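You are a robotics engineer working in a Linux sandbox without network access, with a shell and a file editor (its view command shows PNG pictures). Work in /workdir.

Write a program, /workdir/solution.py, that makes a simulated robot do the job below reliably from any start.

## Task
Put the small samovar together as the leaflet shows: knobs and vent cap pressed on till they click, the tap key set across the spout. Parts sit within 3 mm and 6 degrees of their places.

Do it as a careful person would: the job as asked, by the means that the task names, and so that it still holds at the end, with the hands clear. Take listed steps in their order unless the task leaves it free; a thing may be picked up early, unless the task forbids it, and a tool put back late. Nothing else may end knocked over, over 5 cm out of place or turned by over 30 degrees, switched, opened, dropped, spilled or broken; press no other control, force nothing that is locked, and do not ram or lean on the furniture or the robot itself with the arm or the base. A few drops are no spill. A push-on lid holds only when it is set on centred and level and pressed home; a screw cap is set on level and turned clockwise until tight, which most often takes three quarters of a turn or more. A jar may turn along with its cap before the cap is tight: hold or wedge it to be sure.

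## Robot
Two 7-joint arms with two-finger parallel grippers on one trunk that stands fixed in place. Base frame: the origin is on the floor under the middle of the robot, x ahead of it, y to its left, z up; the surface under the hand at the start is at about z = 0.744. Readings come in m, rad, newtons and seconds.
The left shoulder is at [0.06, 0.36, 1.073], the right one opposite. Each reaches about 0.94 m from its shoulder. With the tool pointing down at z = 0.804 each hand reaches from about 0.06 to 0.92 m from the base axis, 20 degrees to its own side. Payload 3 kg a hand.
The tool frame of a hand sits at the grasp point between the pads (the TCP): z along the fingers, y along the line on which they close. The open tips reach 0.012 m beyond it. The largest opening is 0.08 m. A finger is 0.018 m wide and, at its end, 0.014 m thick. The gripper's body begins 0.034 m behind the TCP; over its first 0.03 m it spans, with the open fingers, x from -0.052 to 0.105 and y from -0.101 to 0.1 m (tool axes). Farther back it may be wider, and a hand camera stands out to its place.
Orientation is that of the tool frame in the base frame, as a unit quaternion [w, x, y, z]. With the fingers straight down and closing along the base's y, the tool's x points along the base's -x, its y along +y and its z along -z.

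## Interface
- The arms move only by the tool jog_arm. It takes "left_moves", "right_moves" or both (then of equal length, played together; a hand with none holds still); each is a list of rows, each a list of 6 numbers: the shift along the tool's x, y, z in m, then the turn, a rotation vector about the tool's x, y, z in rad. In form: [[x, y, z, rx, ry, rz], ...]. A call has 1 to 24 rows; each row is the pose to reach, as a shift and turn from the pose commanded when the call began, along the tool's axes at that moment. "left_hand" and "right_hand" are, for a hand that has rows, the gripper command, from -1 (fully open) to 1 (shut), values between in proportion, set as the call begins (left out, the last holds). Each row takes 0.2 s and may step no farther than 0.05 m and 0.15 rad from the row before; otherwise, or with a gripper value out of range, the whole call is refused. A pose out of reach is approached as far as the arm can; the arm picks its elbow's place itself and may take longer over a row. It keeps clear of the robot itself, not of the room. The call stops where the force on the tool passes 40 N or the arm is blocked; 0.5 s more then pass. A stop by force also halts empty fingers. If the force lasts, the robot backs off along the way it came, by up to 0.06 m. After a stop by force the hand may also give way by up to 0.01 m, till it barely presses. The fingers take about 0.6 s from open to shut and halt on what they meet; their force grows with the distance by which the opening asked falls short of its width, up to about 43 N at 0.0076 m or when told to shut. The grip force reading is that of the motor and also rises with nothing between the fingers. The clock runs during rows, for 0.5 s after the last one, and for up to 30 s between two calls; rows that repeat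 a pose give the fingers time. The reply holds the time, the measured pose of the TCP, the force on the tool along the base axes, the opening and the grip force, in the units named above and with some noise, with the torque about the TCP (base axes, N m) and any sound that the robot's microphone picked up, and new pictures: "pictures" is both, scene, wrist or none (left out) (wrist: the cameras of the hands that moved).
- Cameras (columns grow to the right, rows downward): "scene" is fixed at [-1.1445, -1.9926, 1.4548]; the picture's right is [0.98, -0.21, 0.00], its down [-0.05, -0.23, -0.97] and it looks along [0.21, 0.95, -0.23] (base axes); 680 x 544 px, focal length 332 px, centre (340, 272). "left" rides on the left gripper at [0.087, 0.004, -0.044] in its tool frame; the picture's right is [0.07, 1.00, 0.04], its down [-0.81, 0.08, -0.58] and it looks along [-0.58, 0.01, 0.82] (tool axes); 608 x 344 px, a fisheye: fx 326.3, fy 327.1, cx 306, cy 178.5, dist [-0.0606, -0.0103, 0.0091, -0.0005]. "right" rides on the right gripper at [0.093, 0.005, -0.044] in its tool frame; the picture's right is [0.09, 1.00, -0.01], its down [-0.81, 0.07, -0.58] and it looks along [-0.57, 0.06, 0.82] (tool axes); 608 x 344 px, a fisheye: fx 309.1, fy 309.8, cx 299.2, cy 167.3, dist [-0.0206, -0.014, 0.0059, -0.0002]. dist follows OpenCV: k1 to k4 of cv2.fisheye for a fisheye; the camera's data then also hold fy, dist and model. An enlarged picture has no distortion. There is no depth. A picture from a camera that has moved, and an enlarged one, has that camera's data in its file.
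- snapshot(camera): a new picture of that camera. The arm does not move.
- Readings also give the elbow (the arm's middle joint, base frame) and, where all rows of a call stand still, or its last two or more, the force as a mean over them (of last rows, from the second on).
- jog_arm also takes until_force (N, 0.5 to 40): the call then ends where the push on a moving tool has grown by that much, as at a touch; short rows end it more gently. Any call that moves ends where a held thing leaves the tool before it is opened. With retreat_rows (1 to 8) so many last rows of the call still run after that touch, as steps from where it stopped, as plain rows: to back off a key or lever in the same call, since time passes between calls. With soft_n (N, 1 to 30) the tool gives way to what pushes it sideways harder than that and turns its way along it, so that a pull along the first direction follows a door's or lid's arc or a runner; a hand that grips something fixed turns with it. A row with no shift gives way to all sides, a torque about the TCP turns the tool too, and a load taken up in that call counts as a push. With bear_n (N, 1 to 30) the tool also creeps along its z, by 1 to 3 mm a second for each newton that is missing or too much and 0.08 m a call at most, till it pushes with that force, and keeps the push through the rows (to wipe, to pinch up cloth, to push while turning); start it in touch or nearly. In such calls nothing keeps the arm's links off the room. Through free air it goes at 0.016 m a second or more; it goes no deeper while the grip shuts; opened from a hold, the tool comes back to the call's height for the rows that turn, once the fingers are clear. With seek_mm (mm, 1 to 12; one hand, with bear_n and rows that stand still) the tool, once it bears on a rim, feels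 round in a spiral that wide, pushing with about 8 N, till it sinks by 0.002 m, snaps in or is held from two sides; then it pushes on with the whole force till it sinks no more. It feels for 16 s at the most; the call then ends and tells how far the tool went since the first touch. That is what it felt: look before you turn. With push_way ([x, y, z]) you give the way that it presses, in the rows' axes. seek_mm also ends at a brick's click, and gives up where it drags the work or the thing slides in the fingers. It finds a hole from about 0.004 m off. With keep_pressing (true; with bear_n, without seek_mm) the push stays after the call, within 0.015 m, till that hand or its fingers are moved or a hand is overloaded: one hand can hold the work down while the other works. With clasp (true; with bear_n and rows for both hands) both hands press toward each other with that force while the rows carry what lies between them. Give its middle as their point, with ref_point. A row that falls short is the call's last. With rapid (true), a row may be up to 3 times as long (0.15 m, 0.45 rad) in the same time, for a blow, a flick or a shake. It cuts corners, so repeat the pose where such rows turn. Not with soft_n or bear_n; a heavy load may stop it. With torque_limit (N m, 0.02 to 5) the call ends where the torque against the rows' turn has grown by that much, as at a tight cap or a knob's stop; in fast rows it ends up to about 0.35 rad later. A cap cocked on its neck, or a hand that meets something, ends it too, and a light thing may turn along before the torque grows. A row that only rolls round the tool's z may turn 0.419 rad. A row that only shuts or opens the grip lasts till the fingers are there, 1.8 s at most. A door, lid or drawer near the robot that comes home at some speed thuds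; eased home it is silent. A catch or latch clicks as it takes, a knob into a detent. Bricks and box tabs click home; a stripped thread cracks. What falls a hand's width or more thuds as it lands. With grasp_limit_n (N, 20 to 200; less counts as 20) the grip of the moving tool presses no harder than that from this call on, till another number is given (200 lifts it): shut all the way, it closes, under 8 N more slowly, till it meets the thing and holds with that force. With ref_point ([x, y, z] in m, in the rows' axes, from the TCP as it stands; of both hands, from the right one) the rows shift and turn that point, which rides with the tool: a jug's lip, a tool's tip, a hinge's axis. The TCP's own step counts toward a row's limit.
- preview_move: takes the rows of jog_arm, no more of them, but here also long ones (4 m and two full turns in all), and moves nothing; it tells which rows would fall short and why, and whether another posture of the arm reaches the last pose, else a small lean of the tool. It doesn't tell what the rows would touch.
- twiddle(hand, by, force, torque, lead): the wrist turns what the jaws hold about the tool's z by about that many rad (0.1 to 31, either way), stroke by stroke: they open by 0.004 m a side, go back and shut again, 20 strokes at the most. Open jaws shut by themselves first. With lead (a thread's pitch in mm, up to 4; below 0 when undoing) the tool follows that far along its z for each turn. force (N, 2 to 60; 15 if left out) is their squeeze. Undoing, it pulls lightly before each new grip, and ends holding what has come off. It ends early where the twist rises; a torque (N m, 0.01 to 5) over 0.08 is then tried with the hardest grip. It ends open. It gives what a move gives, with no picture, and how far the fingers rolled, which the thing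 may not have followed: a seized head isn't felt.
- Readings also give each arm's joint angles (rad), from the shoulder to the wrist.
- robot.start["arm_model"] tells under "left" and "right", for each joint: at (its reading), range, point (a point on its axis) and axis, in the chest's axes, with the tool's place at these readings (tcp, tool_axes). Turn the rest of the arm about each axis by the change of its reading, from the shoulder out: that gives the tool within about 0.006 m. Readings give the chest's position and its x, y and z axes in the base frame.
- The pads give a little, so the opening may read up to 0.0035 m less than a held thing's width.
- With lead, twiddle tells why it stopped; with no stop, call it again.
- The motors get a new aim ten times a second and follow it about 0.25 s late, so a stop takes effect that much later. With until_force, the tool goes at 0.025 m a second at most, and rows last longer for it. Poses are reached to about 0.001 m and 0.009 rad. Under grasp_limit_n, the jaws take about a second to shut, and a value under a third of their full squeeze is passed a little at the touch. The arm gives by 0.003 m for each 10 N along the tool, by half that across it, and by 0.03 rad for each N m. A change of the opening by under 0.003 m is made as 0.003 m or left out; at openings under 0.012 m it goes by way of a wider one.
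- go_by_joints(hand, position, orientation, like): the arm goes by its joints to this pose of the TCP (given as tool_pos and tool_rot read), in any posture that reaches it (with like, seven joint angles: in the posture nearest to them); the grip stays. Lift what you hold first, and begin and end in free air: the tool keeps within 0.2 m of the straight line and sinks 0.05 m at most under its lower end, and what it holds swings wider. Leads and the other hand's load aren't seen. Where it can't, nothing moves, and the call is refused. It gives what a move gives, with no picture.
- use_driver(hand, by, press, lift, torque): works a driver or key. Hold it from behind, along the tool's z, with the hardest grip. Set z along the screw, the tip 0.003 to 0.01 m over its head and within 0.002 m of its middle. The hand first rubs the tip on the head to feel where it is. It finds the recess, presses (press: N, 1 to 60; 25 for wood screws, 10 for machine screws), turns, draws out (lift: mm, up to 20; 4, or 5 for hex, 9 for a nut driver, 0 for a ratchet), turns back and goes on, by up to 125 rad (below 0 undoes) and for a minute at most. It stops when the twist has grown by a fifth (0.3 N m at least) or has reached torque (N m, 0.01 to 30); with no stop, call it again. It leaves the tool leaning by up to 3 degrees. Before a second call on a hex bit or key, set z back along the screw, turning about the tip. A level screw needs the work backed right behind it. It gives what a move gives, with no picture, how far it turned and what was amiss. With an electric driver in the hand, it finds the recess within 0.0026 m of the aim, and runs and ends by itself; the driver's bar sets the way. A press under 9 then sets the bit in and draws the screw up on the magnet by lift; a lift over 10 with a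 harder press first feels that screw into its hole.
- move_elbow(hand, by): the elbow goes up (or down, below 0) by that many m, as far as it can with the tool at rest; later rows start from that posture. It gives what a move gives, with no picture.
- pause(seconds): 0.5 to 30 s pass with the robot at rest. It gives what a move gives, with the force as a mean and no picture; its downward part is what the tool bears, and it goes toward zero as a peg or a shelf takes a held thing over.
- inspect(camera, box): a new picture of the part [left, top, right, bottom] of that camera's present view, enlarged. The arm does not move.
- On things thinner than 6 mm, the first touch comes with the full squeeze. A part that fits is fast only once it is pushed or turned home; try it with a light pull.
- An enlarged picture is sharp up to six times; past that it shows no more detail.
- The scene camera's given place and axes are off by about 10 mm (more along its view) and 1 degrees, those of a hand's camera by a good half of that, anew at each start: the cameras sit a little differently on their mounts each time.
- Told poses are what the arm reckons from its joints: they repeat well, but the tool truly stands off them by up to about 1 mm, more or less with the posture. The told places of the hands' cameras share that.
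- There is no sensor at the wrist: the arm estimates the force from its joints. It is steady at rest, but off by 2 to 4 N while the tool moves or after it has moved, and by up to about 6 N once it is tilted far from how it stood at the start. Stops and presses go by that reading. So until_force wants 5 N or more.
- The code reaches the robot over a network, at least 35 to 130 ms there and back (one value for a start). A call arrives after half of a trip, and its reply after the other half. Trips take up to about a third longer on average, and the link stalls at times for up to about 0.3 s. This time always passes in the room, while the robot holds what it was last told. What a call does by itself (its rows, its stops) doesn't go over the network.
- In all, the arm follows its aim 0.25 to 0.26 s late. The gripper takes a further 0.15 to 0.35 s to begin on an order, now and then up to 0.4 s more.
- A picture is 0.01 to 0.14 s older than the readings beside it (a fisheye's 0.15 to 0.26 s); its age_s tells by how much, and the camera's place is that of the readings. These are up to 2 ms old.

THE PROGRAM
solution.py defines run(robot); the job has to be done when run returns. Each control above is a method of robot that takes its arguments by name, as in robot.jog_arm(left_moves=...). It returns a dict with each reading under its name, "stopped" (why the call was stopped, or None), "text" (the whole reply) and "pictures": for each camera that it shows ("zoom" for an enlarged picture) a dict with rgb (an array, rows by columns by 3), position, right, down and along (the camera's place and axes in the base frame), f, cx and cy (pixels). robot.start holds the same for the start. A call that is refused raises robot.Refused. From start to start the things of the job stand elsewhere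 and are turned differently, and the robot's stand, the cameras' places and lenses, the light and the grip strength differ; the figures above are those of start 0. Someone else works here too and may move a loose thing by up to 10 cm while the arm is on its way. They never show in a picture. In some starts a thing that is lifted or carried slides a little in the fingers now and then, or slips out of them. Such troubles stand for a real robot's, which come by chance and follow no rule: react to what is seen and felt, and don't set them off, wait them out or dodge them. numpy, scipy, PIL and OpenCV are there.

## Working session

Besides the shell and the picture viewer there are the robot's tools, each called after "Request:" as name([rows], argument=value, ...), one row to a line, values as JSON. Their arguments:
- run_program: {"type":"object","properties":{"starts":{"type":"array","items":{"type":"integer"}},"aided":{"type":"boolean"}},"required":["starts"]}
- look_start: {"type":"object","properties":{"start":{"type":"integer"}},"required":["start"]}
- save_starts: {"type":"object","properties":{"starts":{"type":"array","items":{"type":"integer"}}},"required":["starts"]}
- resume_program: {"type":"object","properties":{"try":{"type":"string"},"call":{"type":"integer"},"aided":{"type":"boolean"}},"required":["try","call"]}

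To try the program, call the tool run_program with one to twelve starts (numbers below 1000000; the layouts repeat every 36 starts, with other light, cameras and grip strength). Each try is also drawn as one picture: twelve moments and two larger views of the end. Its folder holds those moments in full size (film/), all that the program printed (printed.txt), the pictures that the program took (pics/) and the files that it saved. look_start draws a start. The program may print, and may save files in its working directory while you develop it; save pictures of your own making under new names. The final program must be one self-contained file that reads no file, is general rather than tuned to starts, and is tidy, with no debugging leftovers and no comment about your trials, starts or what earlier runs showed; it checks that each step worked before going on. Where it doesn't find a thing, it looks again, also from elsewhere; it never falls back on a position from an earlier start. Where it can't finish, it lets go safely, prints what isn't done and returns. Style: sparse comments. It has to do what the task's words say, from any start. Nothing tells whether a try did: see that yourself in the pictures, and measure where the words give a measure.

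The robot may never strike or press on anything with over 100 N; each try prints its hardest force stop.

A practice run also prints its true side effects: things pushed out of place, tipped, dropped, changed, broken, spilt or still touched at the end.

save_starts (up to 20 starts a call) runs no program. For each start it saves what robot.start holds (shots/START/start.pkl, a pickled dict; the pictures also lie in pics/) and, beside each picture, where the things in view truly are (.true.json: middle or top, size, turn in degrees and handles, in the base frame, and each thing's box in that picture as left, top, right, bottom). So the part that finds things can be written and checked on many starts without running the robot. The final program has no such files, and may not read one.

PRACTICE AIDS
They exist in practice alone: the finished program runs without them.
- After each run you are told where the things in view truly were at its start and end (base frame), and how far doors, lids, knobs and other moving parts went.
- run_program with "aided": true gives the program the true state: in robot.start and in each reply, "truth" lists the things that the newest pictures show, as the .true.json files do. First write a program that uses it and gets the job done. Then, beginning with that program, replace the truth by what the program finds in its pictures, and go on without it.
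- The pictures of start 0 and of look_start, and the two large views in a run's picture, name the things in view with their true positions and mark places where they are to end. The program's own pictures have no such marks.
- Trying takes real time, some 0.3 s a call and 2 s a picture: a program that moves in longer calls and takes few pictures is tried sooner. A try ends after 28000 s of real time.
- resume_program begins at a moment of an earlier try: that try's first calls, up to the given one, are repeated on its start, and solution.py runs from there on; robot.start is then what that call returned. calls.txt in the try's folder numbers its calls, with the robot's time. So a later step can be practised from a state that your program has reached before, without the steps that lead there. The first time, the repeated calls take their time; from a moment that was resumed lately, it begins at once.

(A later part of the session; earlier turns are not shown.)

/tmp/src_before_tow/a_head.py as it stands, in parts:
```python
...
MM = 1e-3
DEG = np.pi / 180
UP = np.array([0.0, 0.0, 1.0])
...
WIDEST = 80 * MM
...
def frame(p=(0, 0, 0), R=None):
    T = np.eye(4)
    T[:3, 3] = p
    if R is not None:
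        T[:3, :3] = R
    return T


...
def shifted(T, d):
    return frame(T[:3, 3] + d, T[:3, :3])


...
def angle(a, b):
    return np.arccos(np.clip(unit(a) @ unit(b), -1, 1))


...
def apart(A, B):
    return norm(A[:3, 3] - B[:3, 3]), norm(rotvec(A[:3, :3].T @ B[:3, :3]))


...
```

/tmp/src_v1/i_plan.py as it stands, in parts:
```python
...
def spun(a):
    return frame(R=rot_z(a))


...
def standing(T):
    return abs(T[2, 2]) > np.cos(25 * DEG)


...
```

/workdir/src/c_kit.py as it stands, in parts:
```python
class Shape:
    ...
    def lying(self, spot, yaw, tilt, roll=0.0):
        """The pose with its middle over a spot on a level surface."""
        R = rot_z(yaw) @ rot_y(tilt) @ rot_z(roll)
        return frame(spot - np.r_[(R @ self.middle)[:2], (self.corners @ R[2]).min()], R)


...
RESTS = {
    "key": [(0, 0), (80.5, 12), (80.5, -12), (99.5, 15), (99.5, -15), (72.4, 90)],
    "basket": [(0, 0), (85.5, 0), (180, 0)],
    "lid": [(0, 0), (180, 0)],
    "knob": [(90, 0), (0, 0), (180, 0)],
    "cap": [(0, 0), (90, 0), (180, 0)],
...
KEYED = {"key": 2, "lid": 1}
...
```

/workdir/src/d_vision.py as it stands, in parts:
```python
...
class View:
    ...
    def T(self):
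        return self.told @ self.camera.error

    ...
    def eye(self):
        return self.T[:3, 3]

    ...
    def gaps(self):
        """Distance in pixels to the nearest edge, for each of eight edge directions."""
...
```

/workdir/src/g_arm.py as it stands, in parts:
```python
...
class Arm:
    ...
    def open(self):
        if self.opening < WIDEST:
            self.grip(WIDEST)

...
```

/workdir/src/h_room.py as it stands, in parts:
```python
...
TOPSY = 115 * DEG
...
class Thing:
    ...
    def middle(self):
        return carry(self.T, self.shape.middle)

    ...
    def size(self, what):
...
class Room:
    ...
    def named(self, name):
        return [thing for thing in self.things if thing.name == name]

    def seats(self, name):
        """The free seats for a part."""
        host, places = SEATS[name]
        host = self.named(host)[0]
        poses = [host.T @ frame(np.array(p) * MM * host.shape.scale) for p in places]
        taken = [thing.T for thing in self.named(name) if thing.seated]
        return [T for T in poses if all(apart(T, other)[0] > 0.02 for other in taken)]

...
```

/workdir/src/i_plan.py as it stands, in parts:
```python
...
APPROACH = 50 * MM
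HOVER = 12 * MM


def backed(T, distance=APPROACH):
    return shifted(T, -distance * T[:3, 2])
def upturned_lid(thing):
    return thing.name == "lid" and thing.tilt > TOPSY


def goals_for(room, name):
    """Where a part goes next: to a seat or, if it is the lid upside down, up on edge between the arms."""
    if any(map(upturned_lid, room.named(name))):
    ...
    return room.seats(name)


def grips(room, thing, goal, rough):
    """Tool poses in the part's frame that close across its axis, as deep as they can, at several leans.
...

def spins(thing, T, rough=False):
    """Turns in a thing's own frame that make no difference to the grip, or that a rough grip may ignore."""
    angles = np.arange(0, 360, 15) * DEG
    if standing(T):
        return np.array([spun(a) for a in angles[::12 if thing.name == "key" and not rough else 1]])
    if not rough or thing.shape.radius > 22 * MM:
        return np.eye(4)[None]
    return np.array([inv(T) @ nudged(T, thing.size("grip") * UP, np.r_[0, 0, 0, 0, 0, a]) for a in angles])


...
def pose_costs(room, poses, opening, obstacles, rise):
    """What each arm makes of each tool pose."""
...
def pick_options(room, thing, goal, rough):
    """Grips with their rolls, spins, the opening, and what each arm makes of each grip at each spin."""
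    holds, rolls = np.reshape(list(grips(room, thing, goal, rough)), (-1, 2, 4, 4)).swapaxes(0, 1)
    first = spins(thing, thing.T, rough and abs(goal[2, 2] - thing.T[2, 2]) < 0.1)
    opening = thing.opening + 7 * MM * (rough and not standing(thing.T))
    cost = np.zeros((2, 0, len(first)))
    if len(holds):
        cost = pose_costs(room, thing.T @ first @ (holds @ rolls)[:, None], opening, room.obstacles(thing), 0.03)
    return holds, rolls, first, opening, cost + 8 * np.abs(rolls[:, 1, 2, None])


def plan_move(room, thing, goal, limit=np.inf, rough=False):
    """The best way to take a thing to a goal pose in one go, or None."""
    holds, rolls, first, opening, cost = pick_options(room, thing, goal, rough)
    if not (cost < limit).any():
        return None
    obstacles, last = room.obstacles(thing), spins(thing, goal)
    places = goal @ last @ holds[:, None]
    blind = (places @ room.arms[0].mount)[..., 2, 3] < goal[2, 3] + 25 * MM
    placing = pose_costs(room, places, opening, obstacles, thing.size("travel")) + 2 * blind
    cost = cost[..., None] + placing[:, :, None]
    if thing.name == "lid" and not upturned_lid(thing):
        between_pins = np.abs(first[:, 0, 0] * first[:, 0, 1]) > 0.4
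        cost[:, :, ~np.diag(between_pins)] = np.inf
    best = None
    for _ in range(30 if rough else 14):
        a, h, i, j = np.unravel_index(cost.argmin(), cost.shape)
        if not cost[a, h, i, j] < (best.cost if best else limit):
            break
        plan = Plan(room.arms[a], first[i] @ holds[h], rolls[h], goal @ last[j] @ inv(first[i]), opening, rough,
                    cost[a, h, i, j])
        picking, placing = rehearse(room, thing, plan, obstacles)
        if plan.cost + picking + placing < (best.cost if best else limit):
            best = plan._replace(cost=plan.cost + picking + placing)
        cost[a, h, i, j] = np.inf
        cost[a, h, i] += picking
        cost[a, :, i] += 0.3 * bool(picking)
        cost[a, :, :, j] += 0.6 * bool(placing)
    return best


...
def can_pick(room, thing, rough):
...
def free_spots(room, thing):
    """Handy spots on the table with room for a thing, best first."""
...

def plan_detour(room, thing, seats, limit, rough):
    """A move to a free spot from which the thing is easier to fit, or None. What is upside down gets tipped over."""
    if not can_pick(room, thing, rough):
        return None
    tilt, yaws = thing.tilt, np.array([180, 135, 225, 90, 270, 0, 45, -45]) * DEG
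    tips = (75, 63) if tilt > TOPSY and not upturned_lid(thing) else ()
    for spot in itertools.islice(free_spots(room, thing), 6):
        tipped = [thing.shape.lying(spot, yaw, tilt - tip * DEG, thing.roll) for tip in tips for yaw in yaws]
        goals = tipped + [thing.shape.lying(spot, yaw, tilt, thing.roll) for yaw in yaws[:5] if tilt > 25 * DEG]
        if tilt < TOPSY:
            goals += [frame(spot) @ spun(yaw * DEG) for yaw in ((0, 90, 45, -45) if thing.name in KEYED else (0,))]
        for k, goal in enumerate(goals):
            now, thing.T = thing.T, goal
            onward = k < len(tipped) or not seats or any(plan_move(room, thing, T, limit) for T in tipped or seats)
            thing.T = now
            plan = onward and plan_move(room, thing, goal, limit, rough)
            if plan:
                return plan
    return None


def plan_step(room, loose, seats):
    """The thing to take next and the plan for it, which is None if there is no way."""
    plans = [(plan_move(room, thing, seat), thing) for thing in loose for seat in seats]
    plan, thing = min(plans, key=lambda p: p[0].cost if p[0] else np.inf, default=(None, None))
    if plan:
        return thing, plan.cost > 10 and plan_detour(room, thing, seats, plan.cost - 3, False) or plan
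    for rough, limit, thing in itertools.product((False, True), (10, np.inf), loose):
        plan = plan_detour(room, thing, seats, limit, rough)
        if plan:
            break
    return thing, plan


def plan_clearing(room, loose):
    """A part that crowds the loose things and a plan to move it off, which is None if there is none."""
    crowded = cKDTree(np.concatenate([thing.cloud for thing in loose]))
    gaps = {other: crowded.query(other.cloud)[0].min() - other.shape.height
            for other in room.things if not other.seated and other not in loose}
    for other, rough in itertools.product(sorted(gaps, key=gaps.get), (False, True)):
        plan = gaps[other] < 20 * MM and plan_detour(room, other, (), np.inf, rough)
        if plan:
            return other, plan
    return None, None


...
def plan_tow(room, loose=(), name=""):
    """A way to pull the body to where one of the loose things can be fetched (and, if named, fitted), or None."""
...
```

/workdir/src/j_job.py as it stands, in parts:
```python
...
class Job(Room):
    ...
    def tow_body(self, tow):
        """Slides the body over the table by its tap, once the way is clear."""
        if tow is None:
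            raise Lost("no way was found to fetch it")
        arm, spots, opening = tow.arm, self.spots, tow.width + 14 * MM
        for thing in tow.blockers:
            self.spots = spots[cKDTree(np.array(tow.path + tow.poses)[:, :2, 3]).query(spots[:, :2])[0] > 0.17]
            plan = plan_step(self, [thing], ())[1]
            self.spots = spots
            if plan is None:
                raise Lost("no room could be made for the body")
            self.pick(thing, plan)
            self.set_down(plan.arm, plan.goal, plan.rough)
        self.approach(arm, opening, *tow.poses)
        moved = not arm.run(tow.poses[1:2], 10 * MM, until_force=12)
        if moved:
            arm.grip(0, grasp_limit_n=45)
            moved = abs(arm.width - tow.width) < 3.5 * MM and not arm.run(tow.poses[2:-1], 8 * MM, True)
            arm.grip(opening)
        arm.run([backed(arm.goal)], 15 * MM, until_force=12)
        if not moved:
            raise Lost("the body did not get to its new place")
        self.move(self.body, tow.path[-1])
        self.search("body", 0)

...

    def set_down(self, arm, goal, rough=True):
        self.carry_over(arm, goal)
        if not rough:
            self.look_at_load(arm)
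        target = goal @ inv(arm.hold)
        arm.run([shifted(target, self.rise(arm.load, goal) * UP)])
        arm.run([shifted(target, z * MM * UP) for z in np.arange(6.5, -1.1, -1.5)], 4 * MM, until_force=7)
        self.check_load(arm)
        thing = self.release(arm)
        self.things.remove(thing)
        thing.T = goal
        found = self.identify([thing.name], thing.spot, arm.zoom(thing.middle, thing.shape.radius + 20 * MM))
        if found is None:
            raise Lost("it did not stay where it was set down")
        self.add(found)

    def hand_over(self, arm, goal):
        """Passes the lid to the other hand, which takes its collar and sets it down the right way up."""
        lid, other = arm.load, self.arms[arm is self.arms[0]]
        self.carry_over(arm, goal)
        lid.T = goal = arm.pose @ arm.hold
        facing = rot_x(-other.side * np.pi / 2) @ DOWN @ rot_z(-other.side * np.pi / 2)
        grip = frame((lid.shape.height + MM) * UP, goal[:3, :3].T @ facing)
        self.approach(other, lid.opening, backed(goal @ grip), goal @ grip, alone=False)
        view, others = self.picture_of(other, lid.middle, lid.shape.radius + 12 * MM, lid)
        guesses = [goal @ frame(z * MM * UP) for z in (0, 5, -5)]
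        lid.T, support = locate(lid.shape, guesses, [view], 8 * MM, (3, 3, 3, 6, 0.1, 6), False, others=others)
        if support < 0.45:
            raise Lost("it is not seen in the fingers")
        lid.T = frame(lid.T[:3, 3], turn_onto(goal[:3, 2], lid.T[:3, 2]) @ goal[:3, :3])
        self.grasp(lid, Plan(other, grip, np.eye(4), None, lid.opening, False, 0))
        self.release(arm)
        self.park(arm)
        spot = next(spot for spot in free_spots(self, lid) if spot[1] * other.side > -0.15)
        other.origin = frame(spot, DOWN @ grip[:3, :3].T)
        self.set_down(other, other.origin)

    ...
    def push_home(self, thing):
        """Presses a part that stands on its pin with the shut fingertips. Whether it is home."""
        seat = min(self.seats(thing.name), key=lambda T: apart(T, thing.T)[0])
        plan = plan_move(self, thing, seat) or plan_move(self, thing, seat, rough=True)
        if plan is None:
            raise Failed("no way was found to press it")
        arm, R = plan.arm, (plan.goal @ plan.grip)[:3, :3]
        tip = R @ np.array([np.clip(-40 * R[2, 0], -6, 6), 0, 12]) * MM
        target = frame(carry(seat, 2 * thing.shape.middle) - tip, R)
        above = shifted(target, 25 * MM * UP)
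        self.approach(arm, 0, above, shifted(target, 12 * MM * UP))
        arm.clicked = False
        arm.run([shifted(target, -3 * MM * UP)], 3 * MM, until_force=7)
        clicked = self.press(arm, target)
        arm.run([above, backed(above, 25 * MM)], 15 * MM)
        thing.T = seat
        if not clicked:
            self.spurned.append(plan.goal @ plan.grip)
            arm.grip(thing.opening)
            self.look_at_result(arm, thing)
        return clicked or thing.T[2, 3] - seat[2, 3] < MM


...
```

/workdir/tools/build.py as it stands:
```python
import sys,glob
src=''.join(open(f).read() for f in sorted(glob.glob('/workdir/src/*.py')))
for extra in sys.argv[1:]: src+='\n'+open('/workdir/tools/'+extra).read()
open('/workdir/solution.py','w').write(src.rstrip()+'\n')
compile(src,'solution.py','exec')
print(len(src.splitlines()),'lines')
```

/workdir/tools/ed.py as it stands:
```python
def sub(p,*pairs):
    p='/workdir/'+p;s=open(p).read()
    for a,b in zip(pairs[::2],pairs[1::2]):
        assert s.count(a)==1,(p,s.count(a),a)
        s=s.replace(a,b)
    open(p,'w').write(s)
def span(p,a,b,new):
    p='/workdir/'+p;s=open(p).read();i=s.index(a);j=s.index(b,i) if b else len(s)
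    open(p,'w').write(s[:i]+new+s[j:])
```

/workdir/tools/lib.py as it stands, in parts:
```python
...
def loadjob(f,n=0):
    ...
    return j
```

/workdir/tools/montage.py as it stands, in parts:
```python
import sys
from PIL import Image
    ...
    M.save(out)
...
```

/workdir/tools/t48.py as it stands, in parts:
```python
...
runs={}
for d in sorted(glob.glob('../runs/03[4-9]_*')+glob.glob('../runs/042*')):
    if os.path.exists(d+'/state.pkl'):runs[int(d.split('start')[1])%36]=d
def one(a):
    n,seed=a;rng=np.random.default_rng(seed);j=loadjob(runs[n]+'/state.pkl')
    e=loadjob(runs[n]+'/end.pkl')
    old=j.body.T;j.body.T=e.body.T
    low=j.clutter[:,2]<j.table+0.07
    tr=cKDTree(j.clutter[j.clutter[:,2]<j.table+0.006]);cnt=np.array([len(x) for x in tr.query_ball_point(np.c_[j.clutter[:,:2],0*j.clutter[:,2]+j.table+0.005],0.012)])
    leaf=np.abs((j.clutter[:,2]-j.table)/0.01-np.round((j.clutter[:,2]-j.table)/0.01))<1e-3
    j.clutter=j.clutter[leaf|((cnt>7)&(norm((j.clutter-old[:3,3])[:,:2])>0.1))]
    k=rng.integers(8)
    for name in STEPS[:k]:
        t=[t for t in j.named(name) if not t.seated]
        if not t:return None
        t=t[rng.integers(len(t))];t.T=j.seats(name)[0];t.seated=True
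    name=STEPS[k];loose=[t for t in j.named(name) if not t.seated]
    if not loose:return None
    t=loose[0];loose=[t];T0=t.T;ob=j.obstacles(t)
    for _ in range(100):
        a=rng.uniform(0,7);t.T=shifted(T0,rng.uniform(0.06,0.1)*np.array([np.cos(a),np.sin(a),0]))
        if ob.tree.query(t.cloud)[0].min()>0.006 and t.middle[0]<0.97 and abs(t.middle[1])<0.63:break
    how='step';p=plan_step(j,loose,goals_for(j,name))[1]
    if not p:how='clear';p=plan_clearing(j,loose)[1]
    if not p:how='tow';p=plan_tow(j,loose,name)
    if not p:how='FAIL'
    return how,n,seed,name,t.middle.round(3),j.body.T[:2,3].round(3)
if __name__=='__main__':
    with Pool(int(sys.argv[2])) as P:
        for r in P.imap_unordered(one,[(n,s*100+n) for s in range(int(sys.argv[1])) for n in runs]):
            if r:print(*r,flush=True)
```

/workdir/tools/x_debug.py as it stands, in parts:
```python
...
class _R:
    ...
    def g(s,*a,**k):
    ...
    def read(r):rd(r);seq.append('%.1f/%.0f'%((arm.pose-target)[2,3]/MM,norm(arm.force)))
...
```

```bash
cd /workdir/tools; python - <<'E'
s=open('t48.py').read()
s=s.replace("glob.glob('../runs/042*')","glob.glob('../runs/042*')+glob.glob('../runs/049*')")
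s=s.replace("t.T=shifted(T0,rng.uniform(0.06,0.1)*np.array([np.cos(a),np.sin(a),0]))","ti,ro=RESTS[name][rng.integers(name!='knob',len(RESTS[name]))];t.T=t.shape.lying(np.r_[T0[:2,3],j.table]+rng.uniform(0.02,0.08)*np.array([np.cos(a),np.sin(a),0]),rng.uniform(0,7),ti*DEG,ro*DEG)")
s=s.replace("t.middle.round(3),","t.middle.round(3),round(t.tilt/DEG),")
s=s.replace("[(n,s*100+n) for s in range(int(sys.argv[1])) for n in runs]","[(int(s)%100,int(s)) for s in sys.argv[3:]] or [(n,s*100+n) for s in range(int(sys.argv[1])) for n in runs]")
open('t49.py','w').write(s)
E
OMP_NUM_THREADS=1 OPENBLAS_NUM_THREADS=1 timeout 570 python t49.py 16 2 > /tmp/mc.txt 2>&1; cut -d' ' -f1 /tmp/mc.txt | sort | uniq -c; grep FAIL /tmp/mc.txt
```

```text
      4 FAIL
      3 clear
    143 step
      6 tow
FAIL 15 315 cap [ 0.6   -0.164  0.747] 90 [ 0.666 -0.096]
FAIL 16 316 key [ 0.951 -0.173  0.76 ] 72 [ 0.73  -0.172]
FAIL 18 318 key [ 0.867 -0.583  0.749] 72 [ 0.773 -0.13 ]
FAIL 11 411 basket [ 0.914 -0.34   0.761] 86 [ 0.684 -0.083]
```

```bash
cd /workdir/tools; python - <<'E'
from ed import *
import os
os.chdir('/workdir')
sub('src/i_plan.py', '''HOVER = 12 * MM
''', '''HOVER = 12 * MM
# Kinds of grip: one to fit a part with, one that merely moves it, and a wide one aslant a lying part.
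EXACT, ROUGH, ASLANT = range(3)
''', '''    if not rough or thing.shape.radius > 22 * MM:
        return np.eye(4)[None]
''', '''    if rough == ASLANT:
        angles = np.array([20, -20, 35, -35, 50, -50]) * DEG
    elif not rough or thing.shape.radius > 22 * MM:
        return np.eye(4)[None]
''', 'def spins(thing, T, rough=False):', 'def spins(thing, T, rough=EXACT):',
'''    first = spins(thing, thing.T, rough and abs(goal[2, 2] - thing.T[2, 2]) < 0.1)
    opening = thing.opening + 7 * MM * (rough and not standing(thing.T))
    cost = np.zeros((2, 0, len(first)))
    if len(holds):
        cost = pose_costs(room, thing.T @ first @ (holds @ rolls)[:, None], opening, room.obstacles(thing), 0.03)
''', '''    first = spins(thing, thing.T, rough if abs(goal[2, 2] - thing.T[2, 2]) < 0.1 else EXACT)
    opening = thing.opening if standing(thing.T) else min(thing.opening + (0, 7, 30)[rough] * MM, WIDEST)
    obstacles = room.obstacles(None if rough == ASLANT else thing)
    cost = np.zeros((2, len(holds), len(first)))
    if rough == ASLANT:
        cost += [8 * apart(T, np.eye(4))[1] for T in first]
    if len(holds):
        cost += pose_costs(room, thing.T @ first @ (holds @ rolls)[:, None], opening, obstacles, 0.03)
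''', 'limit=np.inf, rough=False):', 'limit=np.inf, rough=EXACT):',
'''    if not can_pick(room, thing, rough):
''', '''    if (rough == ASLANT and standing(thing.T)) or not can_pick(room, thing, rough):
''', 'plan.cost - 3, False)', 'plan.cost - 3, EXACT)',
'itertools.product((False, True), (10, np.inf), loose)', 'itertools.product((EXACT, ROUGH, ASLANT), (10, np.inf), loose)',
'key=gaps.get), (False, True))', 'key=gaps.get), (EXACT, ROUGH))')
sub('src/j_job.py', 'lid.opening, False, 0)', 'lid.opening, EXACT, 0)', 'seat, rough=True)', 'seat, rough=ROUGH)', 'goal, rough=True):', 'goal, rough=ROUGH):')
E
cat > t50.py <<'E'
from lib import *
for d in sys.argv[1:]:
    j=loadjob(f'../runs/{d}/end.pkl');t=j.named('key')[0];t0=time.time()
    p=plan_step(j,[t],goals_for(j,'key'))[1]
    print(d,t.middle,t.T[:3,2],p and (p.rough,p.cost,p.opening,(t.T@p.grip)[:3,1:3].T,p.goal[:3,3]),time.time()-t0)
E
python t50.py 049_start71 049_start69; OMP_NUM_THREADS=1 timeout 400 python t49.py 0 2 315 316 318 411
```

```text
049_start71 [ 0.8884 -0.2862  0.7555] [ 0.3103  0.9362 -0.165 ] None 126.03724360466003
049_start69 [ 0.8892 -0.1427  0.7539] [0.6601 0.6877 0.3024] None 0.7304291725158691
FAIL 15 315 cap [ 0.6   -0.164  0.747] 90 [ 0.666 -0.096]
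FAIL 16 316 key [ 0.951 -0.173  0.76 ] 72 [ 0.73  -0.172]
FAIL 11 411 basket [ 0.914 -0.34   0.761] 86 [ 0.684 -0.083]
```

```bash
cd /workdir/tools; python - <<'E'
from ed import *
import os
os.chdir('/workdir')
span('src/i_plan.py', 'def plan_detour', 'def plan_step', '''def stopovers(room, thing, spot, seats, limit):
    """Poses at a spot that bring a thing nearer to being fitted, best first. What is upside down gets tipped over."""
    def leads_to(start, goals):
        now, thing.T = thing.T, start
        onward = not goals or any(plan_move(room, thing, goal, limit) for goal in goals)
        thing.T = now
        return onward

    tilt, yaws = thing.tilt, np.array([180, 135, 225, 90, 270, 0, 45, -45]) * DEG
    tips = (75, 63) if tilt > TOPSY and not upturned_lid(thing) else ()
    tipped = [thing.shape.lying(spot, yaw, tilt - tip * DEG, thing.roll) for tip in tips for yaw in yaws]
    lying = [thing.shape.lying(spot, yaw, tilt, thing.roll) for yaw in yaws[:5] if tilt > 25 * DEG]
    yield from tipped
    yield from (T for T in lying if leads_to(T, tipped or seats))
    upright = [frame(spot) @ spun(yaw * DEG) for yaw in ((0, 90, 45, -45) if thing.name in KEYED else (0,))]
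    upright = [T for T in upright if tilt < TOPSY and leads_to(T, seats)]
    yield from upright
    yield from (T for T in lying if upright and leads_to(T, upright))


def plan_detour(room, thing, seats, limit, rough):
    """A move to a free spot from which the thing is easier to fit, or None."""
    if (rough == ASLANT and standing(thing.T)) or not can_pick(room, thing, rough):
        return None
    plans = (plan_move(room, thing, goal, limit, rough) for spot in itertools.islice(free_spots(room, thing), 6)
             for goal in stopovers(room, thing, spot, seats, limit))
    return next(filter(None, plans), None)


''')
E
cat >> t50.py <<'E'
    if not p:
        tow=plan_tow(j,[t],'key');print(tow and tow.path[-1][:2,3],time.time()-t0)
E
python t50.py 049_start71 049_start69; sed -n '/^def stopovers/,/^def plan_clearing/p' ../src/i_plan.py
```

```text
Still running in the background as job /tmp/bash_jobs.1000/ab1de4015cab (pid 3286).
```

```bash
cat /tmp/bash_jobs.1000/ab1de4015cab/stdout; kill -- -$(cat /tmp/bash_jobs.1000/ab1de4015cab/pid); cd /workdir/tools; cat > t51.py <<'E'
from lib import *
j=loadjob(f'../runs/{sys.argv[1]}/end.pkl');t=j.named('key')[0]
print(j.body.T[:3,3])
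for r in range(3):
    h,ro,f,op,c=pick_options(j,t,t.T,r);print(r,can_pick(j,t,r),np.isfinite(c).sum((1,2)),c.min())
    for a,k,i in np.argwhere(np.isfinite(c))[:6]:print('  ',a,(t.T@f[i]@h[k])[:3,:3].T.round(2).tolist(),c[a,k,i].round(1))
for spot in itertools.islice(free_spots(j,t),2):
    t0=time.time();G=list(stopovers(j,t,spot,goals_for(j,'key'),np.inf));print(spot,[g[:3,2].round(1).tolist() for g in G],time.time()-t0,flush=True)
    for r in(1,2):
        t0=time.time();print(r,[(lambda p:p and round(p.cost,1))(plan_move(j,t,g,np.inf,r)) for g in G],time.time()-t0,flush=True)
E
timeout 500 python t51.py 049_start71
```

```text
[ 0.5258 -0.0966  0.7469]
0 False [0 0] inf
1 False [0 0] inf
2 True [0 4] 4.884464444530775
   1 [[-0.9, -0.36, -0.26], [-0.37, 0.93, 0.0], [0.24, 0.1, -0.97]] 8.5
   1 [[0.9, 0.36, 0.26], [0.37, -0.93, -0.0], [0.24, 0.1, -0.97]] 10.9
   1 [[0.54, 0.68, 0.5], [0.78, -0.62, -0.0], [0.31, 0.39, -0.87]] 5.7
   1 [[0.44, 0.55, 0.71], [0.78, -0.62, -0.0], [0.44, 0.55, -0.71]] 4.9
[ 0.472  -0.32    0.7469] [[0.0, 0.0, 1.0], [0.0, 0.0, 1.0], [0.0, 0.0, 1.0], [0.0, 0.0, 1.0]] 17.127533435821533
1 [None, None, None, None] 0.24390959739685059
2 [None, None, None, None] 0.24666547775268555
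[0.5    0.272  0.7469] [[0.0, 0.0, 1.0], [0.0, 0.0, 1.0], [0.0, 0.0, 1.0], [0.0, 0.0, 1.0]] 15.660826206207275
1 [None, None, None, None] 0.24007558822631836
2 [None, None, None, None] 0.2405533790588379
```

```bash
cd /workdir/tools; python - <<'E'
from ed import *
import os
os.chdir('/workdir')
sub('src/i_plan.py','def leads_to(start, goals):','def leads_to(start, goals, rough=EXACT):','any(plan_move(room, thing, goal, limit) for goal in goals)','any(plan_move(room, thing, goal, limit, rough) for goal in goals)','upright and leads_to(T, upright))','upright and leads_to(T, upright, ROUGH))')
E
timeout 500 python t51.py 049_start71 | tail -6; cat > t52.py <<'E'
from lib import *
j=loadjob(f'../runs/{sys.argv[1]}/end.pkl');t=j.named('key')[0]
print(t.tilt/DEG,t.roll/DEG)
spot=next(free_spots(j,t));ti,ro=t.tilt,t.roll
for yaw in (180,135,225,90,270,0):
    t.T=t.shape.lying(spot,yaw*DEG,ti,ro)
    for r in (0,1):
        print(yaw,r,len(list(grips(j,t,frame(spot),r))),len(list(grips(j,t,j.seats('key')[0],r))),[(lambda p:p and round(p.cost,1))(plan_move(j,t,g,np.inf,r)) for g in [frame(spot)@spun(a*DEG) for a in (0,90,45,-45)]+j.seats('key')])
E
timeout 200 python t52.py 049_start71
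```

```text
[ 0.472  -0.32    0.7469] [[0.0, 0.0, 1.0], [0.0, 0.0, 1.0], [0.0, 0.0, 1.0], [0.0, 0.0, 1.0]] 15.401361465454102
1 [None, None, None, None] 0.22583675384521484
2 [None, None, None, None] 0.23902273178100586
[0.5    0.272  0.7469] [[0.0, 0.0, 1.0], [0.0, 0.0, 1.0], [0.0, 0.0, 1.0], [0.0, 0.0, 1.0]] 14.156329870223999
1 [None, None, None, None] 0.2427818775177002
2 [None, None, None, None] 0.23610448837280273
99.50013705432002 15.000090939170514
180 0 20 20 [None, None, None, None, None]
180 1 8 8 [None, None, None, None, None]
135 0 20 20 [None, None, None, None, None]
135 1 8 8 [None, None, None, None, None]
225 0 20 20 [None, None, None, None, None]
225 1 8 8 [None, None, None, None, None]
90 0 20 20 [None, None, None, None, None]
90 1 8 8 [None, None, None, None, None]
270 0 20 20 [None, None, None, None, None]
270 1 8 8 [None, None, None, None, None]
0 0 20 20 [None, None, None, None, None]
0 1 8 8 [None, None, None, None, None]
```

```bash
cd /workdir/tools; cat > t53.py <<'E'
from lib import *
j=loadjob(f'../runs/{sys.argv[1]}/end.pkl');t=j.named('key')[0]
spot=next(free_spots(j,t));ti,ro=t.tilt,t.roll
t.T=t.shape.lying(spot,180*DEG,ti,ro)
for g in (frame(spot),frame(spot)@spun(90*DEG),j.seats('key')[0]):
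  for r in (0,1):
    h,rl,f,op,c=pick_options(j,t,g,r)
    pl=pose_costs(j,g@spins(t,g)@h[:,None],op,j.obstacles(t),t.size('travel'))
    print(r,g[:3,3]);print(np.array([[angle((t.T@x)[:3,2],-UP)/DEG,angle((g@x)[:3,2],-UP)/DEG,(g@x)[2,3]/MM-j.table/MM] for x in h]).T.round(0));print(c.min(2).round(1));print(pl.min(2).round(1))
E
python t53.py 049_start71; grep -H "identify key.*tilt \(9[0-9]\|10[0-9]\)" ../runs/0[2-4]*/log.txt | cut -d: -f1 | uniq -c
```

```text
0 [ 0.472  -0.32    0.7469]
[[50. 45. 40. 35. 30. 25. 20. 15. 10.  5. 50. 45. 40. 35. 30. 25. 20. 15. 10.  5.]
 [50. 55. 60. 65. 70. 75. 80. 85. 90. 95. 50. 55. 60. 65. 70. 75. 80. 85. 90. 95.]
 [36. 35. 35. 35. 34. 34. 34. 33. 33. 33. 36. 35. 35. 35. 34. 34. 34. 33. 33. 33.]]
[[2.5 inf inf inf 1.3 1.2 1.1 1.  1.1 1.6 inf inf inf inf inf 0.5 inf inf inf inf]
 [inf inf inf inf inf inf inf inf 2.8 2.  inf inf inf inf inf inf inf 0.7 0.3 0.2]]
[[inf inf inf inf inf inf inf inf inf inf inf inf 2.9 inf inf inf inf inf inf inf]
 [inf inf inf inf inf inf inf inf inf inf 1.2 1.5 1.8 3.4 inf inf inf inf inf inf]]
1 [ 0.472  -0.32    0.7469]
[[60. 45. 30. 15. 60. 45. 30. 15.]
 [40. 55. 70. 85. 40. 55. 70. 85.]
 [36. 35. 34. 33. 36. 35. 34. 33.]]
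[[inf inf 1.3 1.  inf inf inf inf]
 [inf inf inf inf inf inf inf 0.7]]
[[inf inf inf inf inf inf inf inf]
 [inf inf inf inf 0.8 1.5 inf inf]]
0 [ 0.472  -0.32    0.7469]
[[50. 45. 40. 35. 30. 25. 20. 15. 10.  5. 50. 45. 40. 35. 30. 25. 20. 15. 10.  5.]
 [50. 55. 60. 65. 70. 75. 80. 85. 90. 95. 50. 55. 60. 65. 70. 75. 80. 85. 90. 95.]
 [36. 35. 35. 35. 34. 34. 34. 33. 33. 33. 36. 35. 35. 35. 34. 34. 34. 33. 33. 33.]]
[[2.5 inf inf inf 1.3 1.2 1.1 1.  1.1 1.6 inf inf inf inf inf 0.5 inf inf inf inf]
 [inf inf inf inf inf inf inf inf 2.8 2.  inf inf inf inf inf inf inf 0.7 0.3 0.2]]
[[inf inf inf inf inf inf inf inf inf inf inf inf inf inf inf inf inf inf inf inf]
 [inf inf inf inf inf inf inf inf inf inf 1.9 2.2 2.5 3.8 inf inf inf inf inf inf]]
1 [ 0.472  -0.32    0.7469]
[[60. 45. 30. 15. 60. 45. 30. 15.]
 [40. 55. 70. 85. 40. 55. 70. 85.]
 [36. 35. 34. 33. 36. 35. 34. 33.]]
[[inf inf 1.3 1.  inf inf inf inf]
 [inf inf inf inf inf inf inf 0.7]]
[[inf inf inf inf inf inf inf inf]
 [inf inf inf inf 1.5 2.2 inf inf]]
0 [ 0.4082 -0.0667  0.825 ]
[[ 50.  45.  40.  35.  30.  25.  20.  15.  10.   5.  50.  45.  40.  35.  30.  25.  20.  15.  10.   5.]
 [ 50.  55.  60.  65.  70.  75.  80.  85.  90.  95.  50.  55.  60.  65.  70.  75.  80.  85.  90.  95.]
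 [114. 114. 113. 113. 112. 112. 112. 111. 111. 111. 114. 114. 113. 113. 112. 112. 112. 111. 111. 111.]]
[[2.5 inf inf inf 1.3 1.2 1.1 1.  1.1 1.6 inf inf inf inf inf 0.5 inf inf inf inf]
 [inf inf inf inf inf inf inf inf 2.8 2.  inf inf inf inf inf inf inf 0.7 0.3 0.2]]
[[inf inf inf inf inf inf inf inf inf inf inf inf inf inf inf inf inf inf inf inf]
 [1.7 1.9 2.2 2.6 3.  3.8 4.9 6.3 inf inf 2.1 2.4 2.7 3.  3.3 3.7 4.1 4.4 5.9 inf]]
1 [ 0.4082 -0.0667  0.825 ]
[[ 60.  45.  30.  15.  60.  45.  30.  15.]
 [ 40.  55.  70.  85.  40.  55.  70.  85.]
 [114. 114. 112. 111. 114. 114. 112. 111.]]
[[inf inf 1.3 1.  inf inf inf inf]
 [inf inf inf inf inf inf inf 0.7]]
[[inf inf inf inf inf inf inf inf]
 [1.1 1.8 2.8 6.3 1.5 2.2 3.1 4.4]]
      2 ../runs/022_start12/log.txt
      4 ../runs/026_start52/log.txt
      6 ../runs/032_start37/log.txt
      2 ../runs/032_start45/log.txt
      8 ../runs/032_start49/log.txt
      2 ../runs/032_start50/log.txt
      9 ../runs/036_start120/log.txt
      2 ../runs/038_start124/log.txt
      2 ../runs/039_start160/log.txt
      4 ../runs/049_start219/log.txt
      1 ../runs/049_start71/log.txt
```

```bash
cd /workdir/tools; cat > t54.py <<'E'
from lib import *
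j=loadjob(f'../runs/{sys.argv[1]}/end.pkl');t=j.named('key')[0]
ti,ro=t.tilt,t.roll;T0=t.T
for spot in list(itertools.islice(free_spots(j,t),10)):
    out=[]
    for yaw in (180,135,225,90,270,0,45,-45):
        t.T=G=t.shape.lying(spot,yaw*DEG,ti,ro);t0=time.time()
        ps=[[plan_move(j,t,frame(spot)@spun(a*DEG),np.inf,r) for a in (0,90,45,-45)] for r in (0,1)]
        t.T=T0
        if any(ps[0]+ps[1]):out.append((yaw,any(ps[0]),any(ps[1]),bool(plan_move(j,t,G,np.inf,2))))
    print(spot,out,flush=True)
E
timeout 560 python t54.py 049_start71
```

```text
[ 0.472  -0.32    0.7469] []
[0.5    0.272  0.7469] []
[0.4    0.068  0.7469] []
[ 0.576  -0.3     0.7469] []
[ 0.688  -0.196   0.7469] []
[0.408  0.224  0.7469] []
[0.572  0.344  0.7469] []
[ 0.38   -0.272   0.7469] []
[ 0.716  -0.088   0.7469] []
[ 0.416  -0.404   0.7469] []
```

```bash
cd /workdir/tools; for d in 049_start219 036_start120 032_start49; do grep "identify key\|plan key" ../runs/$d/log.txt | cut -c1-140; done; sed -i 's/^spot=next(free_spots(j,t))/spot=np.array([0.572,0.344,j.table])/; s/for r in (0,1):/for r in (0,):/' t53.py; python t53.py 049_start71
```

```text
[88 180s] identify key 0.83 [ 0.6514 -0.2994  0.7729] tilt 0
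[124 294s]   plan key [ 0.6514 -0.2994  0.7729] -> [0.5589 0.0665 0.8241] False right cost 2.0 lean 30/30 0.4s
[129 323s] identify key 0.81 [ 0.6519 -0.2993  0.7729] tilt 0
[173 404s] identify key 0.86 [ 0.6532 -0.2043  0.7529] tilt 99
[173 404s]   plan key [ 0.6532 -0.2043  0.7529] -> [ 0.5365 -0.184   0.7576] False right cost 1.7 lean 10/10 1.1s
[177 415s] identify key 0.82 [ 0.6536 -0.2047  0.7529] tilt 99
[194 447s] identify key 0.82 [ 0.5072 -0.1834  0.7529] tilt 99
[194 447s]   plan key [ 0.5072 -0.1834  0.7529] -> [0.5588 0.0671 0.8241] False right cost 6.2 lean 15/84 0.3s
[202 472s] identify key 0.83 [ 0.5061 -0.1833  0.7529] tilt 99
[87 187s] identify key 0.84 [ 0.5129 -0.1301  0.7765] tilt 0
[87 187s]   plan key [ 0.5129 -0.1301  0.7765] -> [0.484  0.196  0.7502] True left cost 0.2 lean 0/0 5.3s
[93 226s] identify key 0.82 [ 0.513  -0.1303  0.7765] tilt 0
[106 250s] identify key 0.81 [0.4839 0.1958 0.7765] tilt 0
[106 250s]   plan key [0.4839 0.1958 0.7765] -> [ 0.5555 -0.0573  0.8232] False left cost 2.0 lean 30/30 0.3s
[110 260s] identify key 0.78 [0.4832 0.1951 0.7765] tilt 0
[154 356s] identify key 0.62 [0.4916 0.1558 0.7583] tilt 100
[157 364s] identify key 0.83 [0.4925 0.156  0.7583] tilt 100
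[157 364s]   plan key [0.4925 0.156  0.7583] -> [0.5024 0.1776 0.7626] False left cost 0.9 lean 15/15 1.4s
[163 385s] identify key 0.85 [0.4922 0.1562 0.7583] tilt 99
[210 502s] identify key 0.70 [0.3497 0.2945 0.7584] tilt 100
[214 527s] identify key 0.62 [0.3502 0.2947 0.7564] tilt 100
[230 628s]   plan key [0.3497 0.2945 0.7584] -> None None None 0.3s
[230 628s]   plan key [0.3497 0.2945 0.7584] -> None None None 0.3s
[230 628s]   plan key [0.3497 0.2945 0.7584] -> None None None 0.3s
[230 628s]   plan key [0.3497 0.2945 0.7584] -> None None None 0.3s
[230 628s]   plan key [0.3497 0.2945 0.7584] -> None None None 0.3s
[230 628s]   plan key [0.3497 0.2945 0.7584] -> None None None 0.3s
[230 628s]   plan key [0.3497 0.2945 0.7584] -> None None None 0.3s
[230 628s]   plan key [0.3497 0.2945 0.7584] -> None None None 0.3s
[230 628s]   plan key [0.3497 0.2945 0.7584] -> None None None 0.3s
[230 628s]   plan key [0.3497 0.2945 0.7584] -> None None None 0.3s
[230 628s]   plan key [0.3497 0.2945 0.7584] -> None None None 0.3s
[268 751s] identify key 0.82 [0.35   0.2945 0.7583] tilt 100
[268 751s]   plan key [0.35   0.2945 0.7583] -> [0.51   0.196  0.7626] False right cost 0.8 lean 10/10 2.1s
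[274 774s] identify key 0.65 [0.3504 0.2941 0.7583] tilt 100
[288 793s] identify key 0.82 [0.4839 0.1967 0.7583] tilt 99
[288 793s]   plan key [0.4839 0.1967 0.7583] -> [ 0.5554 -0.0573  0.8232] False left cost 5.6 lean 10/89 0.4s
[295 818s] identify key 0.84 [0.4838 0.1967 0.7583] tilt 100
[90 210s] identify key 0.82 [ 0.7149 -0.2783  0.7664] tilt 0
[90 210s]   plan key [ 0.7149 -0.2783  0.7664] -> [ 0.6636 -0.1761  0.812 ] False right cost 0.8 lean 20/20 0.4s
[94 234s] identify key 0.72 [ 0.7163 -0.2756  0.7664] tilt 0
[136 305s] identify key 0.83 [ 0.6681 -0.2632  0.7485] tilt 99
[136 305s]   plan key [ 0.6681 -0.2632  0.7485] -> None None None 0.4s
[136 305s]   plan key [ 0.6681 -0.2632  0.7485] -> None None None 0.3s
[136 305s]   plan key [ 0.6681 -0.2632  0.7485] -> [ 0.5894 -0.008   0.7528] False right cost 1.7 lean 10/10 1.2s
[147 349s]   plan key [ 0.6681 -0.2632  0.7485] -> [ 0.5894 -0.008   0.7528] False right cost 2.5 lean 5/5 1.3s
[151 358s] identify key 0.88 [ 0.6686 -0.2634  0.7485] tilt 99
[168 388s] identify key 0.85 [ 0.5651 -0.0073  0.7485] tilt 99
[168 388s]   plan key [ 0.5651 -0.0073  0.7485] -> [ 0.6486 -0.1358  0.812 ] False left cost 4.9 lean 15/84 0.3s
[176 413s] identify key 0.88 [ 0.5658 -0.0072  0.7485] tilt 99
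[222 510s] identify key 0.83 [ 0.6514 -0.1076  0.7485] tilt 99
[222 510s]   plan key [ 0.6514 -0.1076  0.7485] -> [ 0.564  -0.0334  0.7528] False right cost 7.5 lean 50/50 2.9s
[228 532s] identify key 0.84 [ 0.6516 -0.1066  0.7485] tilt 100
[242 551s] identify key 0.81 [ 0.5642 -0.0075  0.7485] tilt 99
[242 551s]   plan key [ 0.5642 -0.0075  0.7485] -> [ 0.6484 -0.1356  0.812 ] False left cost 5.7 lean 50/49 0.3s
[249 576s] identify key 0.84 [ 0.5639 -0.0098  0.7485] tilt 99
0 [0.572  0.344  0.7469]
[[50. 45. 40. 35. 30. 25. 20. 15. 10.  5. 50. 45. 40. 35. 30. 25. 20. 15. 10.  5.]
 [50. 55. 60. 65. 70. 75. 80. 85. 90. 95. 50. 55. 60. 65. 70. 75. 80. 85. 90. 95.]
 [36. 35. 35. 35. 34. 34. 34. 33. 33. 33. 36. 35. 35. 35. 34. 34. 34. 33. 33. 33.]]
[[inf inf inf inf inf inf 3.1 2.  2.  1.9 inf inf inf inf inf 1.8 0.3 0.1 0.  0. ]
 [inf inf inf inf inf inf inf inf inf inf inf inf inf inf inf inf inf inf inf inf]]
[[inf inf inf inf inf inf inf inf inf inf 1.2 1.5 1.8 2.1 inf inf inf inf inf inf]
 [inf inf inf inf inf inf inf inf inf inf inf inf inf inf inf inf inf inf inf inf]]
0 [0.572  0.344  0.7469]
[[50. 45. 40. 35. 30. 25. 20. 15. 10.  5. 50. 45. 40. 35. 30. 25. 20. 15. 10.  5.]
 [50. 55. 60. 65. 70. 75. 80. 85. 90. 95. 50. 55. 60. 65. 70. 75. 80. 85. 90. 95.]
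 [36. 35. 35. 35. 34. 34. 34. 33. 33. 33. 36. 35. 35. 35. 34. 34. 34. 33. 33. 33.]]
[[inf inf inf inf inf inf 3.1 2.  2.  1.9 inf inf inf inf inf 1.8 0.3 0.1 0.  0. ]
 [inf inf inf inf inf inf inf inf inf inf inf inf inf inf inf inf inf inf inf inf]]
[[inf inf inf inf inf inf inf inf inf inf 1.6 1.8 2.1 2.4 inf inf inf inf inf inf]
 [inf inf inf inf inf inf inf inf inf inf inf inf inf inf inf inf inf inf inf inf]]
0 [ 0.4082 -0.0667  0.825 ]
[[ 50.  45.  40.  35.  30.  25.  20.  15.  10.   5.  50.  45.  40.  35.  30.  25.  20.  15.  10.   5.]
 [ 50.  55.  60.  65.  70.  75.  80.  85.  90.  95.  50.  55.  60.  65.  70.  75.  80.  85.  90.  95.]
 [114. 114. 113. 113. 112. 112. 112. 111. 111. 111. 114. 114. 113. 113. 112. 112. 112. 111. 111. 111.]]
[[inf inf inf inf inf inf 3.1 2.  2.  1.9 inf inf inf inf inf 1.8 0.3 0.1 0.  0. ]
 [inf inf inf inf inf inf inf inf inf inf inf inf inf inf inf inf inf inf inf inf]]
[[inf inf inf inf inf inf inf inf inf inf inf inf inf inf inf inf inf inf inf inf]
 [1.7 1.9 2.2 2.6 3.  3.8 4.9 6.3 inf inf 2.1 2.4 2.7 3.  3.3 3.7 4.1 4.4 5.9 inf]]
```

```bash
cd /workdir/tools; python - <<'E'
s=open('t49.py').read()
s=s.replace("k=rng.integers(8)","k=0;t0=time.time()").replace("j.body.T[:2,3].round(3)","j.body.T[:2,3].round(3),j.seats('key')[0][:2,3].round(2),round(time.time()-t0)")
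open('t55.py','w').write(s)
E
OMP_NUM_THREADS=1 OPENBLAS_NUM_THREADS=1 timeout 570 python t55.py 3 2 > /tmp/mc.txt 2>&1; cut -d' ' -f1 /tmp/mc.txt | sort | uniq -c; awk '$1!="step" || $NF>10' /tmp/mc.txt
```

```text
      1 FAIL
      2 clear
     61 step
      6 tow
tow 2 2 key [ 0.697 -0.166  0.758] 81 [ 0.718 -0.046] [ 0.65 -0.13] 20
clear 12 12 key [ 0.507 -0.099  0.763] 72 [0.634 0.025] [ 0.56 -0.06] 2
FAIL 4 4 key [ 0.95  -0.152  0.751] 72 [0.649 0.151] [0.58 0.06] 48
tow 16 16 key [ 0.861 -0.22   0.76 ] 72 [ 0.73  -0.172] [ 0.63 -0.14] 21
clear 12 112 key [ 0.559 -0.081  0.758] 99 [0.634 0.025] [ 0.56 -0.06] 2
tow 16 116 key [ 0.827 -0.224  0.76 ] 72 [ 0.73  -0.172] [ 0.63 -0.14] 22
tow 33 133 key [ 0.897 -0.141  0.75 ] 81 [ 0.671 -0.082] [ 0.57 -0.15] 74
step 6 206 key [ 0.93  -0.223  0.738] 99 [ 0.61  -0.115] [ 0.52 -0.05] 43
tow 9 209 key [ 0.443 -0.181  0.744] 99 [ 0.784 -0.014] [0.68 0.02] 227
step 10 210 key [ 0.691 -0.3    0.747] 99 [ 0.667 -0.115] [ 0.6  -0.03] 43
tow 16 216 key [ 0.919 -0.195  0.757] 81 [ 0.73  -0.172] [ 0.63 -0.14] 22
```

```bash
cd /workdir/tools; grep " 35 \| 19 \| 22 \| 3 " /tmp/mc.txt; cat > t50.py <<'E'
from lib import *
import lib
ps=plan_step
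def w(room,loose,seats):
    t0=time.time();r=ps(room,loose,seats)
    if seats:print('  ',room.body.T[:2,3],seats[0][:2,3],r[1] and (r[1].rough,r[1].cost),round(time.time()-t0),flush=True)
    return r
lib.plan_step=w
for d in sys.argv[1:]:
    j=loadjob(f'../runs/{d}/end.pkl');t=j.named('key')[0];t0=time.time()
    tow=plan_tow(j,[t],'key');print(d,tow and tow.path[-1][:2,3],time.time()-t0,flush=True)
E
OMP_NUM_THREADS=1 nohup python t50.py 049_start69 049_start71 > /tmp/t50.txt 2>&1 &
cd ..; cat > solution.py <<'E'
import numpy as np
from scipy.spatial.transform import Rotation as Ro
def run(robot):
    h='right';s=robot.start;w,x,y,z=s[h+'_tool_rot'];G=np.eye(4);G[:3,:3]=Ro.from_quat([x,y,z,w]).as_matrix();G[:3,3]=s[h+'_tool_pos']
    d=np.array([np.cos(np.radians(-139)),np.sin(np.radians(-139)),0]);c=G[:3,3]-0.14*d
    P=[]
    for a in np.radians(np.arange(-2.5,-80.1,-2.5)):
        R=Ro.from_rotvec([0,0,a]).as_matrix();T=G.copy();T[:3,:3]=R@G[:3,:3];T[:3,3]=c+R@(G[:3,3]-c);P.append(T)
    for k in range(1,25):
        T=P[31].copy();T[:3,3]+=R@d*0.006*k;P.append(T)
    for k in range(0,len(P),4):
        rows=[np.linalg.inv(G)@T for T in P[k:k+4]];G=P[k+3]
        r=robot.jog_arm(right_moves=[list(T[:3,3])+list(Ro.from_matrix(T[:3,:3]).as_rotvec()) for T in rows])
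        print(k,r[h+'_force'],r[h+'_torque'],r[h+'_grip_width'],np.round(1000*(r[h+'_tool_pos']-G[:3,3]),1),r['stopped'])
        if r['stopped']:break
E
```

```text
step 3 3 key [ 0.708 -0.261  0.754] 81 [ 0.659 -0.007] [0.56 0.07] 0
step 19 19 key [ 0.634 -0.353  0.748] 81 [0.493 0.068] [0.39 0.13] 0
step 22 22 key [ 0.472 -0.297  0.751] 99 [ 0.584 -0.084] [ 0.49 -0.03] 0
step 35 35 key [ 0.836 -0.279  0.761] 72 [ 0.526 -0.097] [ 0.41 -0.07] 4
step 3 103 key [ 0.633 -0.274  0.754] 81 [ 0.659 -0.007] [0.56 0.07] 0
step 22 122 key [ 0.53  -0.331  0.753] 81 [ 0.584 -0.084] [ 0.49 -0.03] 0
step 35 135 key [ 0.833 -0.379  0.761] 72 [ 0.526 -0.097] [ 0.41 -0.07] 5
step 3 203 key [ 0.669 -0.318  0.758] 72 [ 0.659 -0.007] [0.56 0.07] 5
```

Request:
resume_program(try="049_start219", call=92)

```text
start 219: the program ran to its end; ended at 240 s after 14 calls; force stops 0; side effects: sv body is still touched; picture: runs/050_start219/film.png
truly, at the start (base frame, m): trefoil tap key middle [0.653, -0.3, 0.773], turned 12.0 degrees; charcoal basket middle [0.462, -0.051, 0.777], turned -36.0 degrees; samovar lid ring middle [0.694, 0.275, 0.759], turned 162.0 degrees; chimney damper middle [0.883, -0.102, 0.757], turned 6.0 degrees; pierced crown middle [0.609, 0.199, 0.777], turned 89.0 degrees; black lid knob middle [0.703, -0.322, 0.753], turned 104.0 degrees; black lid knob middle [0.596, 0.319, 0.753], turned 40.0 degrees; copper vent cap middle [0.495, 0.3, 0.752], turned 137.0 degrees; samovar body middle [0.656, -0.127, 0.859], turned -49.0 degrees
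truly, at the end (base frame, m): trefoil tap key middle [0.653, -0.3, 0.773], turned 12.0 degrees; charcoal basket middle [0.462, -0.051, 0.777], turned -36.0 degrees; samovar lid ring middle [0.694, 0.275, 0.759], turned 162.0 degrees; chimney damper middle [0.883, -0.102, 0.757], turned 6.0 degrees; pierced crown middle [0.609, 0.199, 0.777], turned 89.0 degrees; black lid knob middle [0.703, -0.322, 0.753], turned 104.0 degrees; black lid knob middle [0.596, 0.319, 0.753], turned 40.0 degrees; copper vent cap middle [0.495, 0.3, 0.752], turned 137.0 degrees; samovar body middle [0.569, 0.037, 0.859], turned -119.0 degrees
0 [-2.6, -6.2, -1.8] [0.28, -0.09, 0.26] 0.0235 [ 0.2 -1.4 -0.3] None
4 [-3.0, -5.4, -0.4] [0.93, 0.18, 0.24] 0.0235 [-0.4 -0.9 -0.8] None
8 [-4.2, -8.1, 0.9] [0.37, 0.21, -0.19] 0.0233 [-0.5 -1.8 -1. ] None
12 [-3.5, -4.7, 2.5] [0.43, 0.12, -0.17] 0.0231 [-0.7 -1.1 -1.1] None
16 [-4.3, -4.6, 2.5] [0.4, 0.14, -0.06] 0.0229 [-1.  -1.  -1.1] None
20 [-3.7, -4.5, 1.1] [0.38, 0.13, -0.06] 0.0227 [-0.8 -0.  -0.4] None
24 [-6.0, -3.7, 0.2] [0.5, -0.14, -0.03] 0.0225 [-1.8  0.7 -0.8] None
28 [-4.1, 1.1, 0.7] [0.59, -0.02, 0.4] 0.0225 [-2.2  2.4 -0.7] None
32 [0.8, -5.3, -0.1] [0.41, 0.08, -0.12] 0.0225 [ 1.5 -2.6 -0.7] None
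36 [1.5, -5.9, 0.8] [0.41, 0.07, -0.3] 0.0227 [ 2.1 -2.9 -0.5] None
40 [3.0, -7.6, 1.5] [0.52, 0.08, 0.0] 0.0229 [ 2.  -3.1 -0.5] None
44 [1.6, -7.9, 0.0] [0.38, 0.33, -0.16] 0.0227 [ 1.6 -2.9 -0.1] None
48 [2.0, -7.5, -1.2] [0.3, -0.08, -0.12] 0.0223 [ 1.6 -2.2 -0.3] None
52 [3.3, -1.1, 1.6] [0.63, 0.11, 1.04] 0.0187 [1.  0.4 0.2] None
```

```bash
cd /workdir; sed -i 's/tow.poses\[2:-1\], 8 \* MM/tow.poses[2:-1], 21 * MM/' src/j_job.py; python tools/build.py x_debug.py; sleep 500; cat /tmp/t50.txt
```

```text
2296 lines
   [ 0.5921 -0.0451] [ 0.4699 -0.0092] None 1
   [ 0.5983 -0.0294] [0.4841 0.0272] None 1
   [ 0.5888 -0.0617] [ 0.4622 -0.0476] None 1
   [ 0.6305 -0.0564] [ 0.5083 -0.0205] None 1
   [ 0.6341 -0.0471] [0.52   0.0094] None 1
   [ 0.6286 -0.0661] [ 0.5019 -0.052 ] None 1
   [ 0.5093 -0.0528] [ 0.3827 -0.0387] None 1
   [ 0.549  -0.0573] [ 0.4224 -0.0432] None 1
   [0.5266 0.0061] [0.4124 0.0627] None 1
   [ 0.5154 -0.0226] [0.3931 0.0133] None 1
049_start69 None 69.5403778553009
   [ 0.487  -0.0867] [ 0.3694 -0.0568] None 159
   [ 0.4903 -0.0774] [ 0.3797 -0.0274] None 164
   [ 0.4854 -0.0965] [ 0.3644 -0.0875] None 147
   [ 0.4952 -0.0687] [ 0.3949 -0.0003] (2, np.float64(5.94114691967186)) 13
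049_start71 [ 0.4952 -0.0687] 513.353878736496
```

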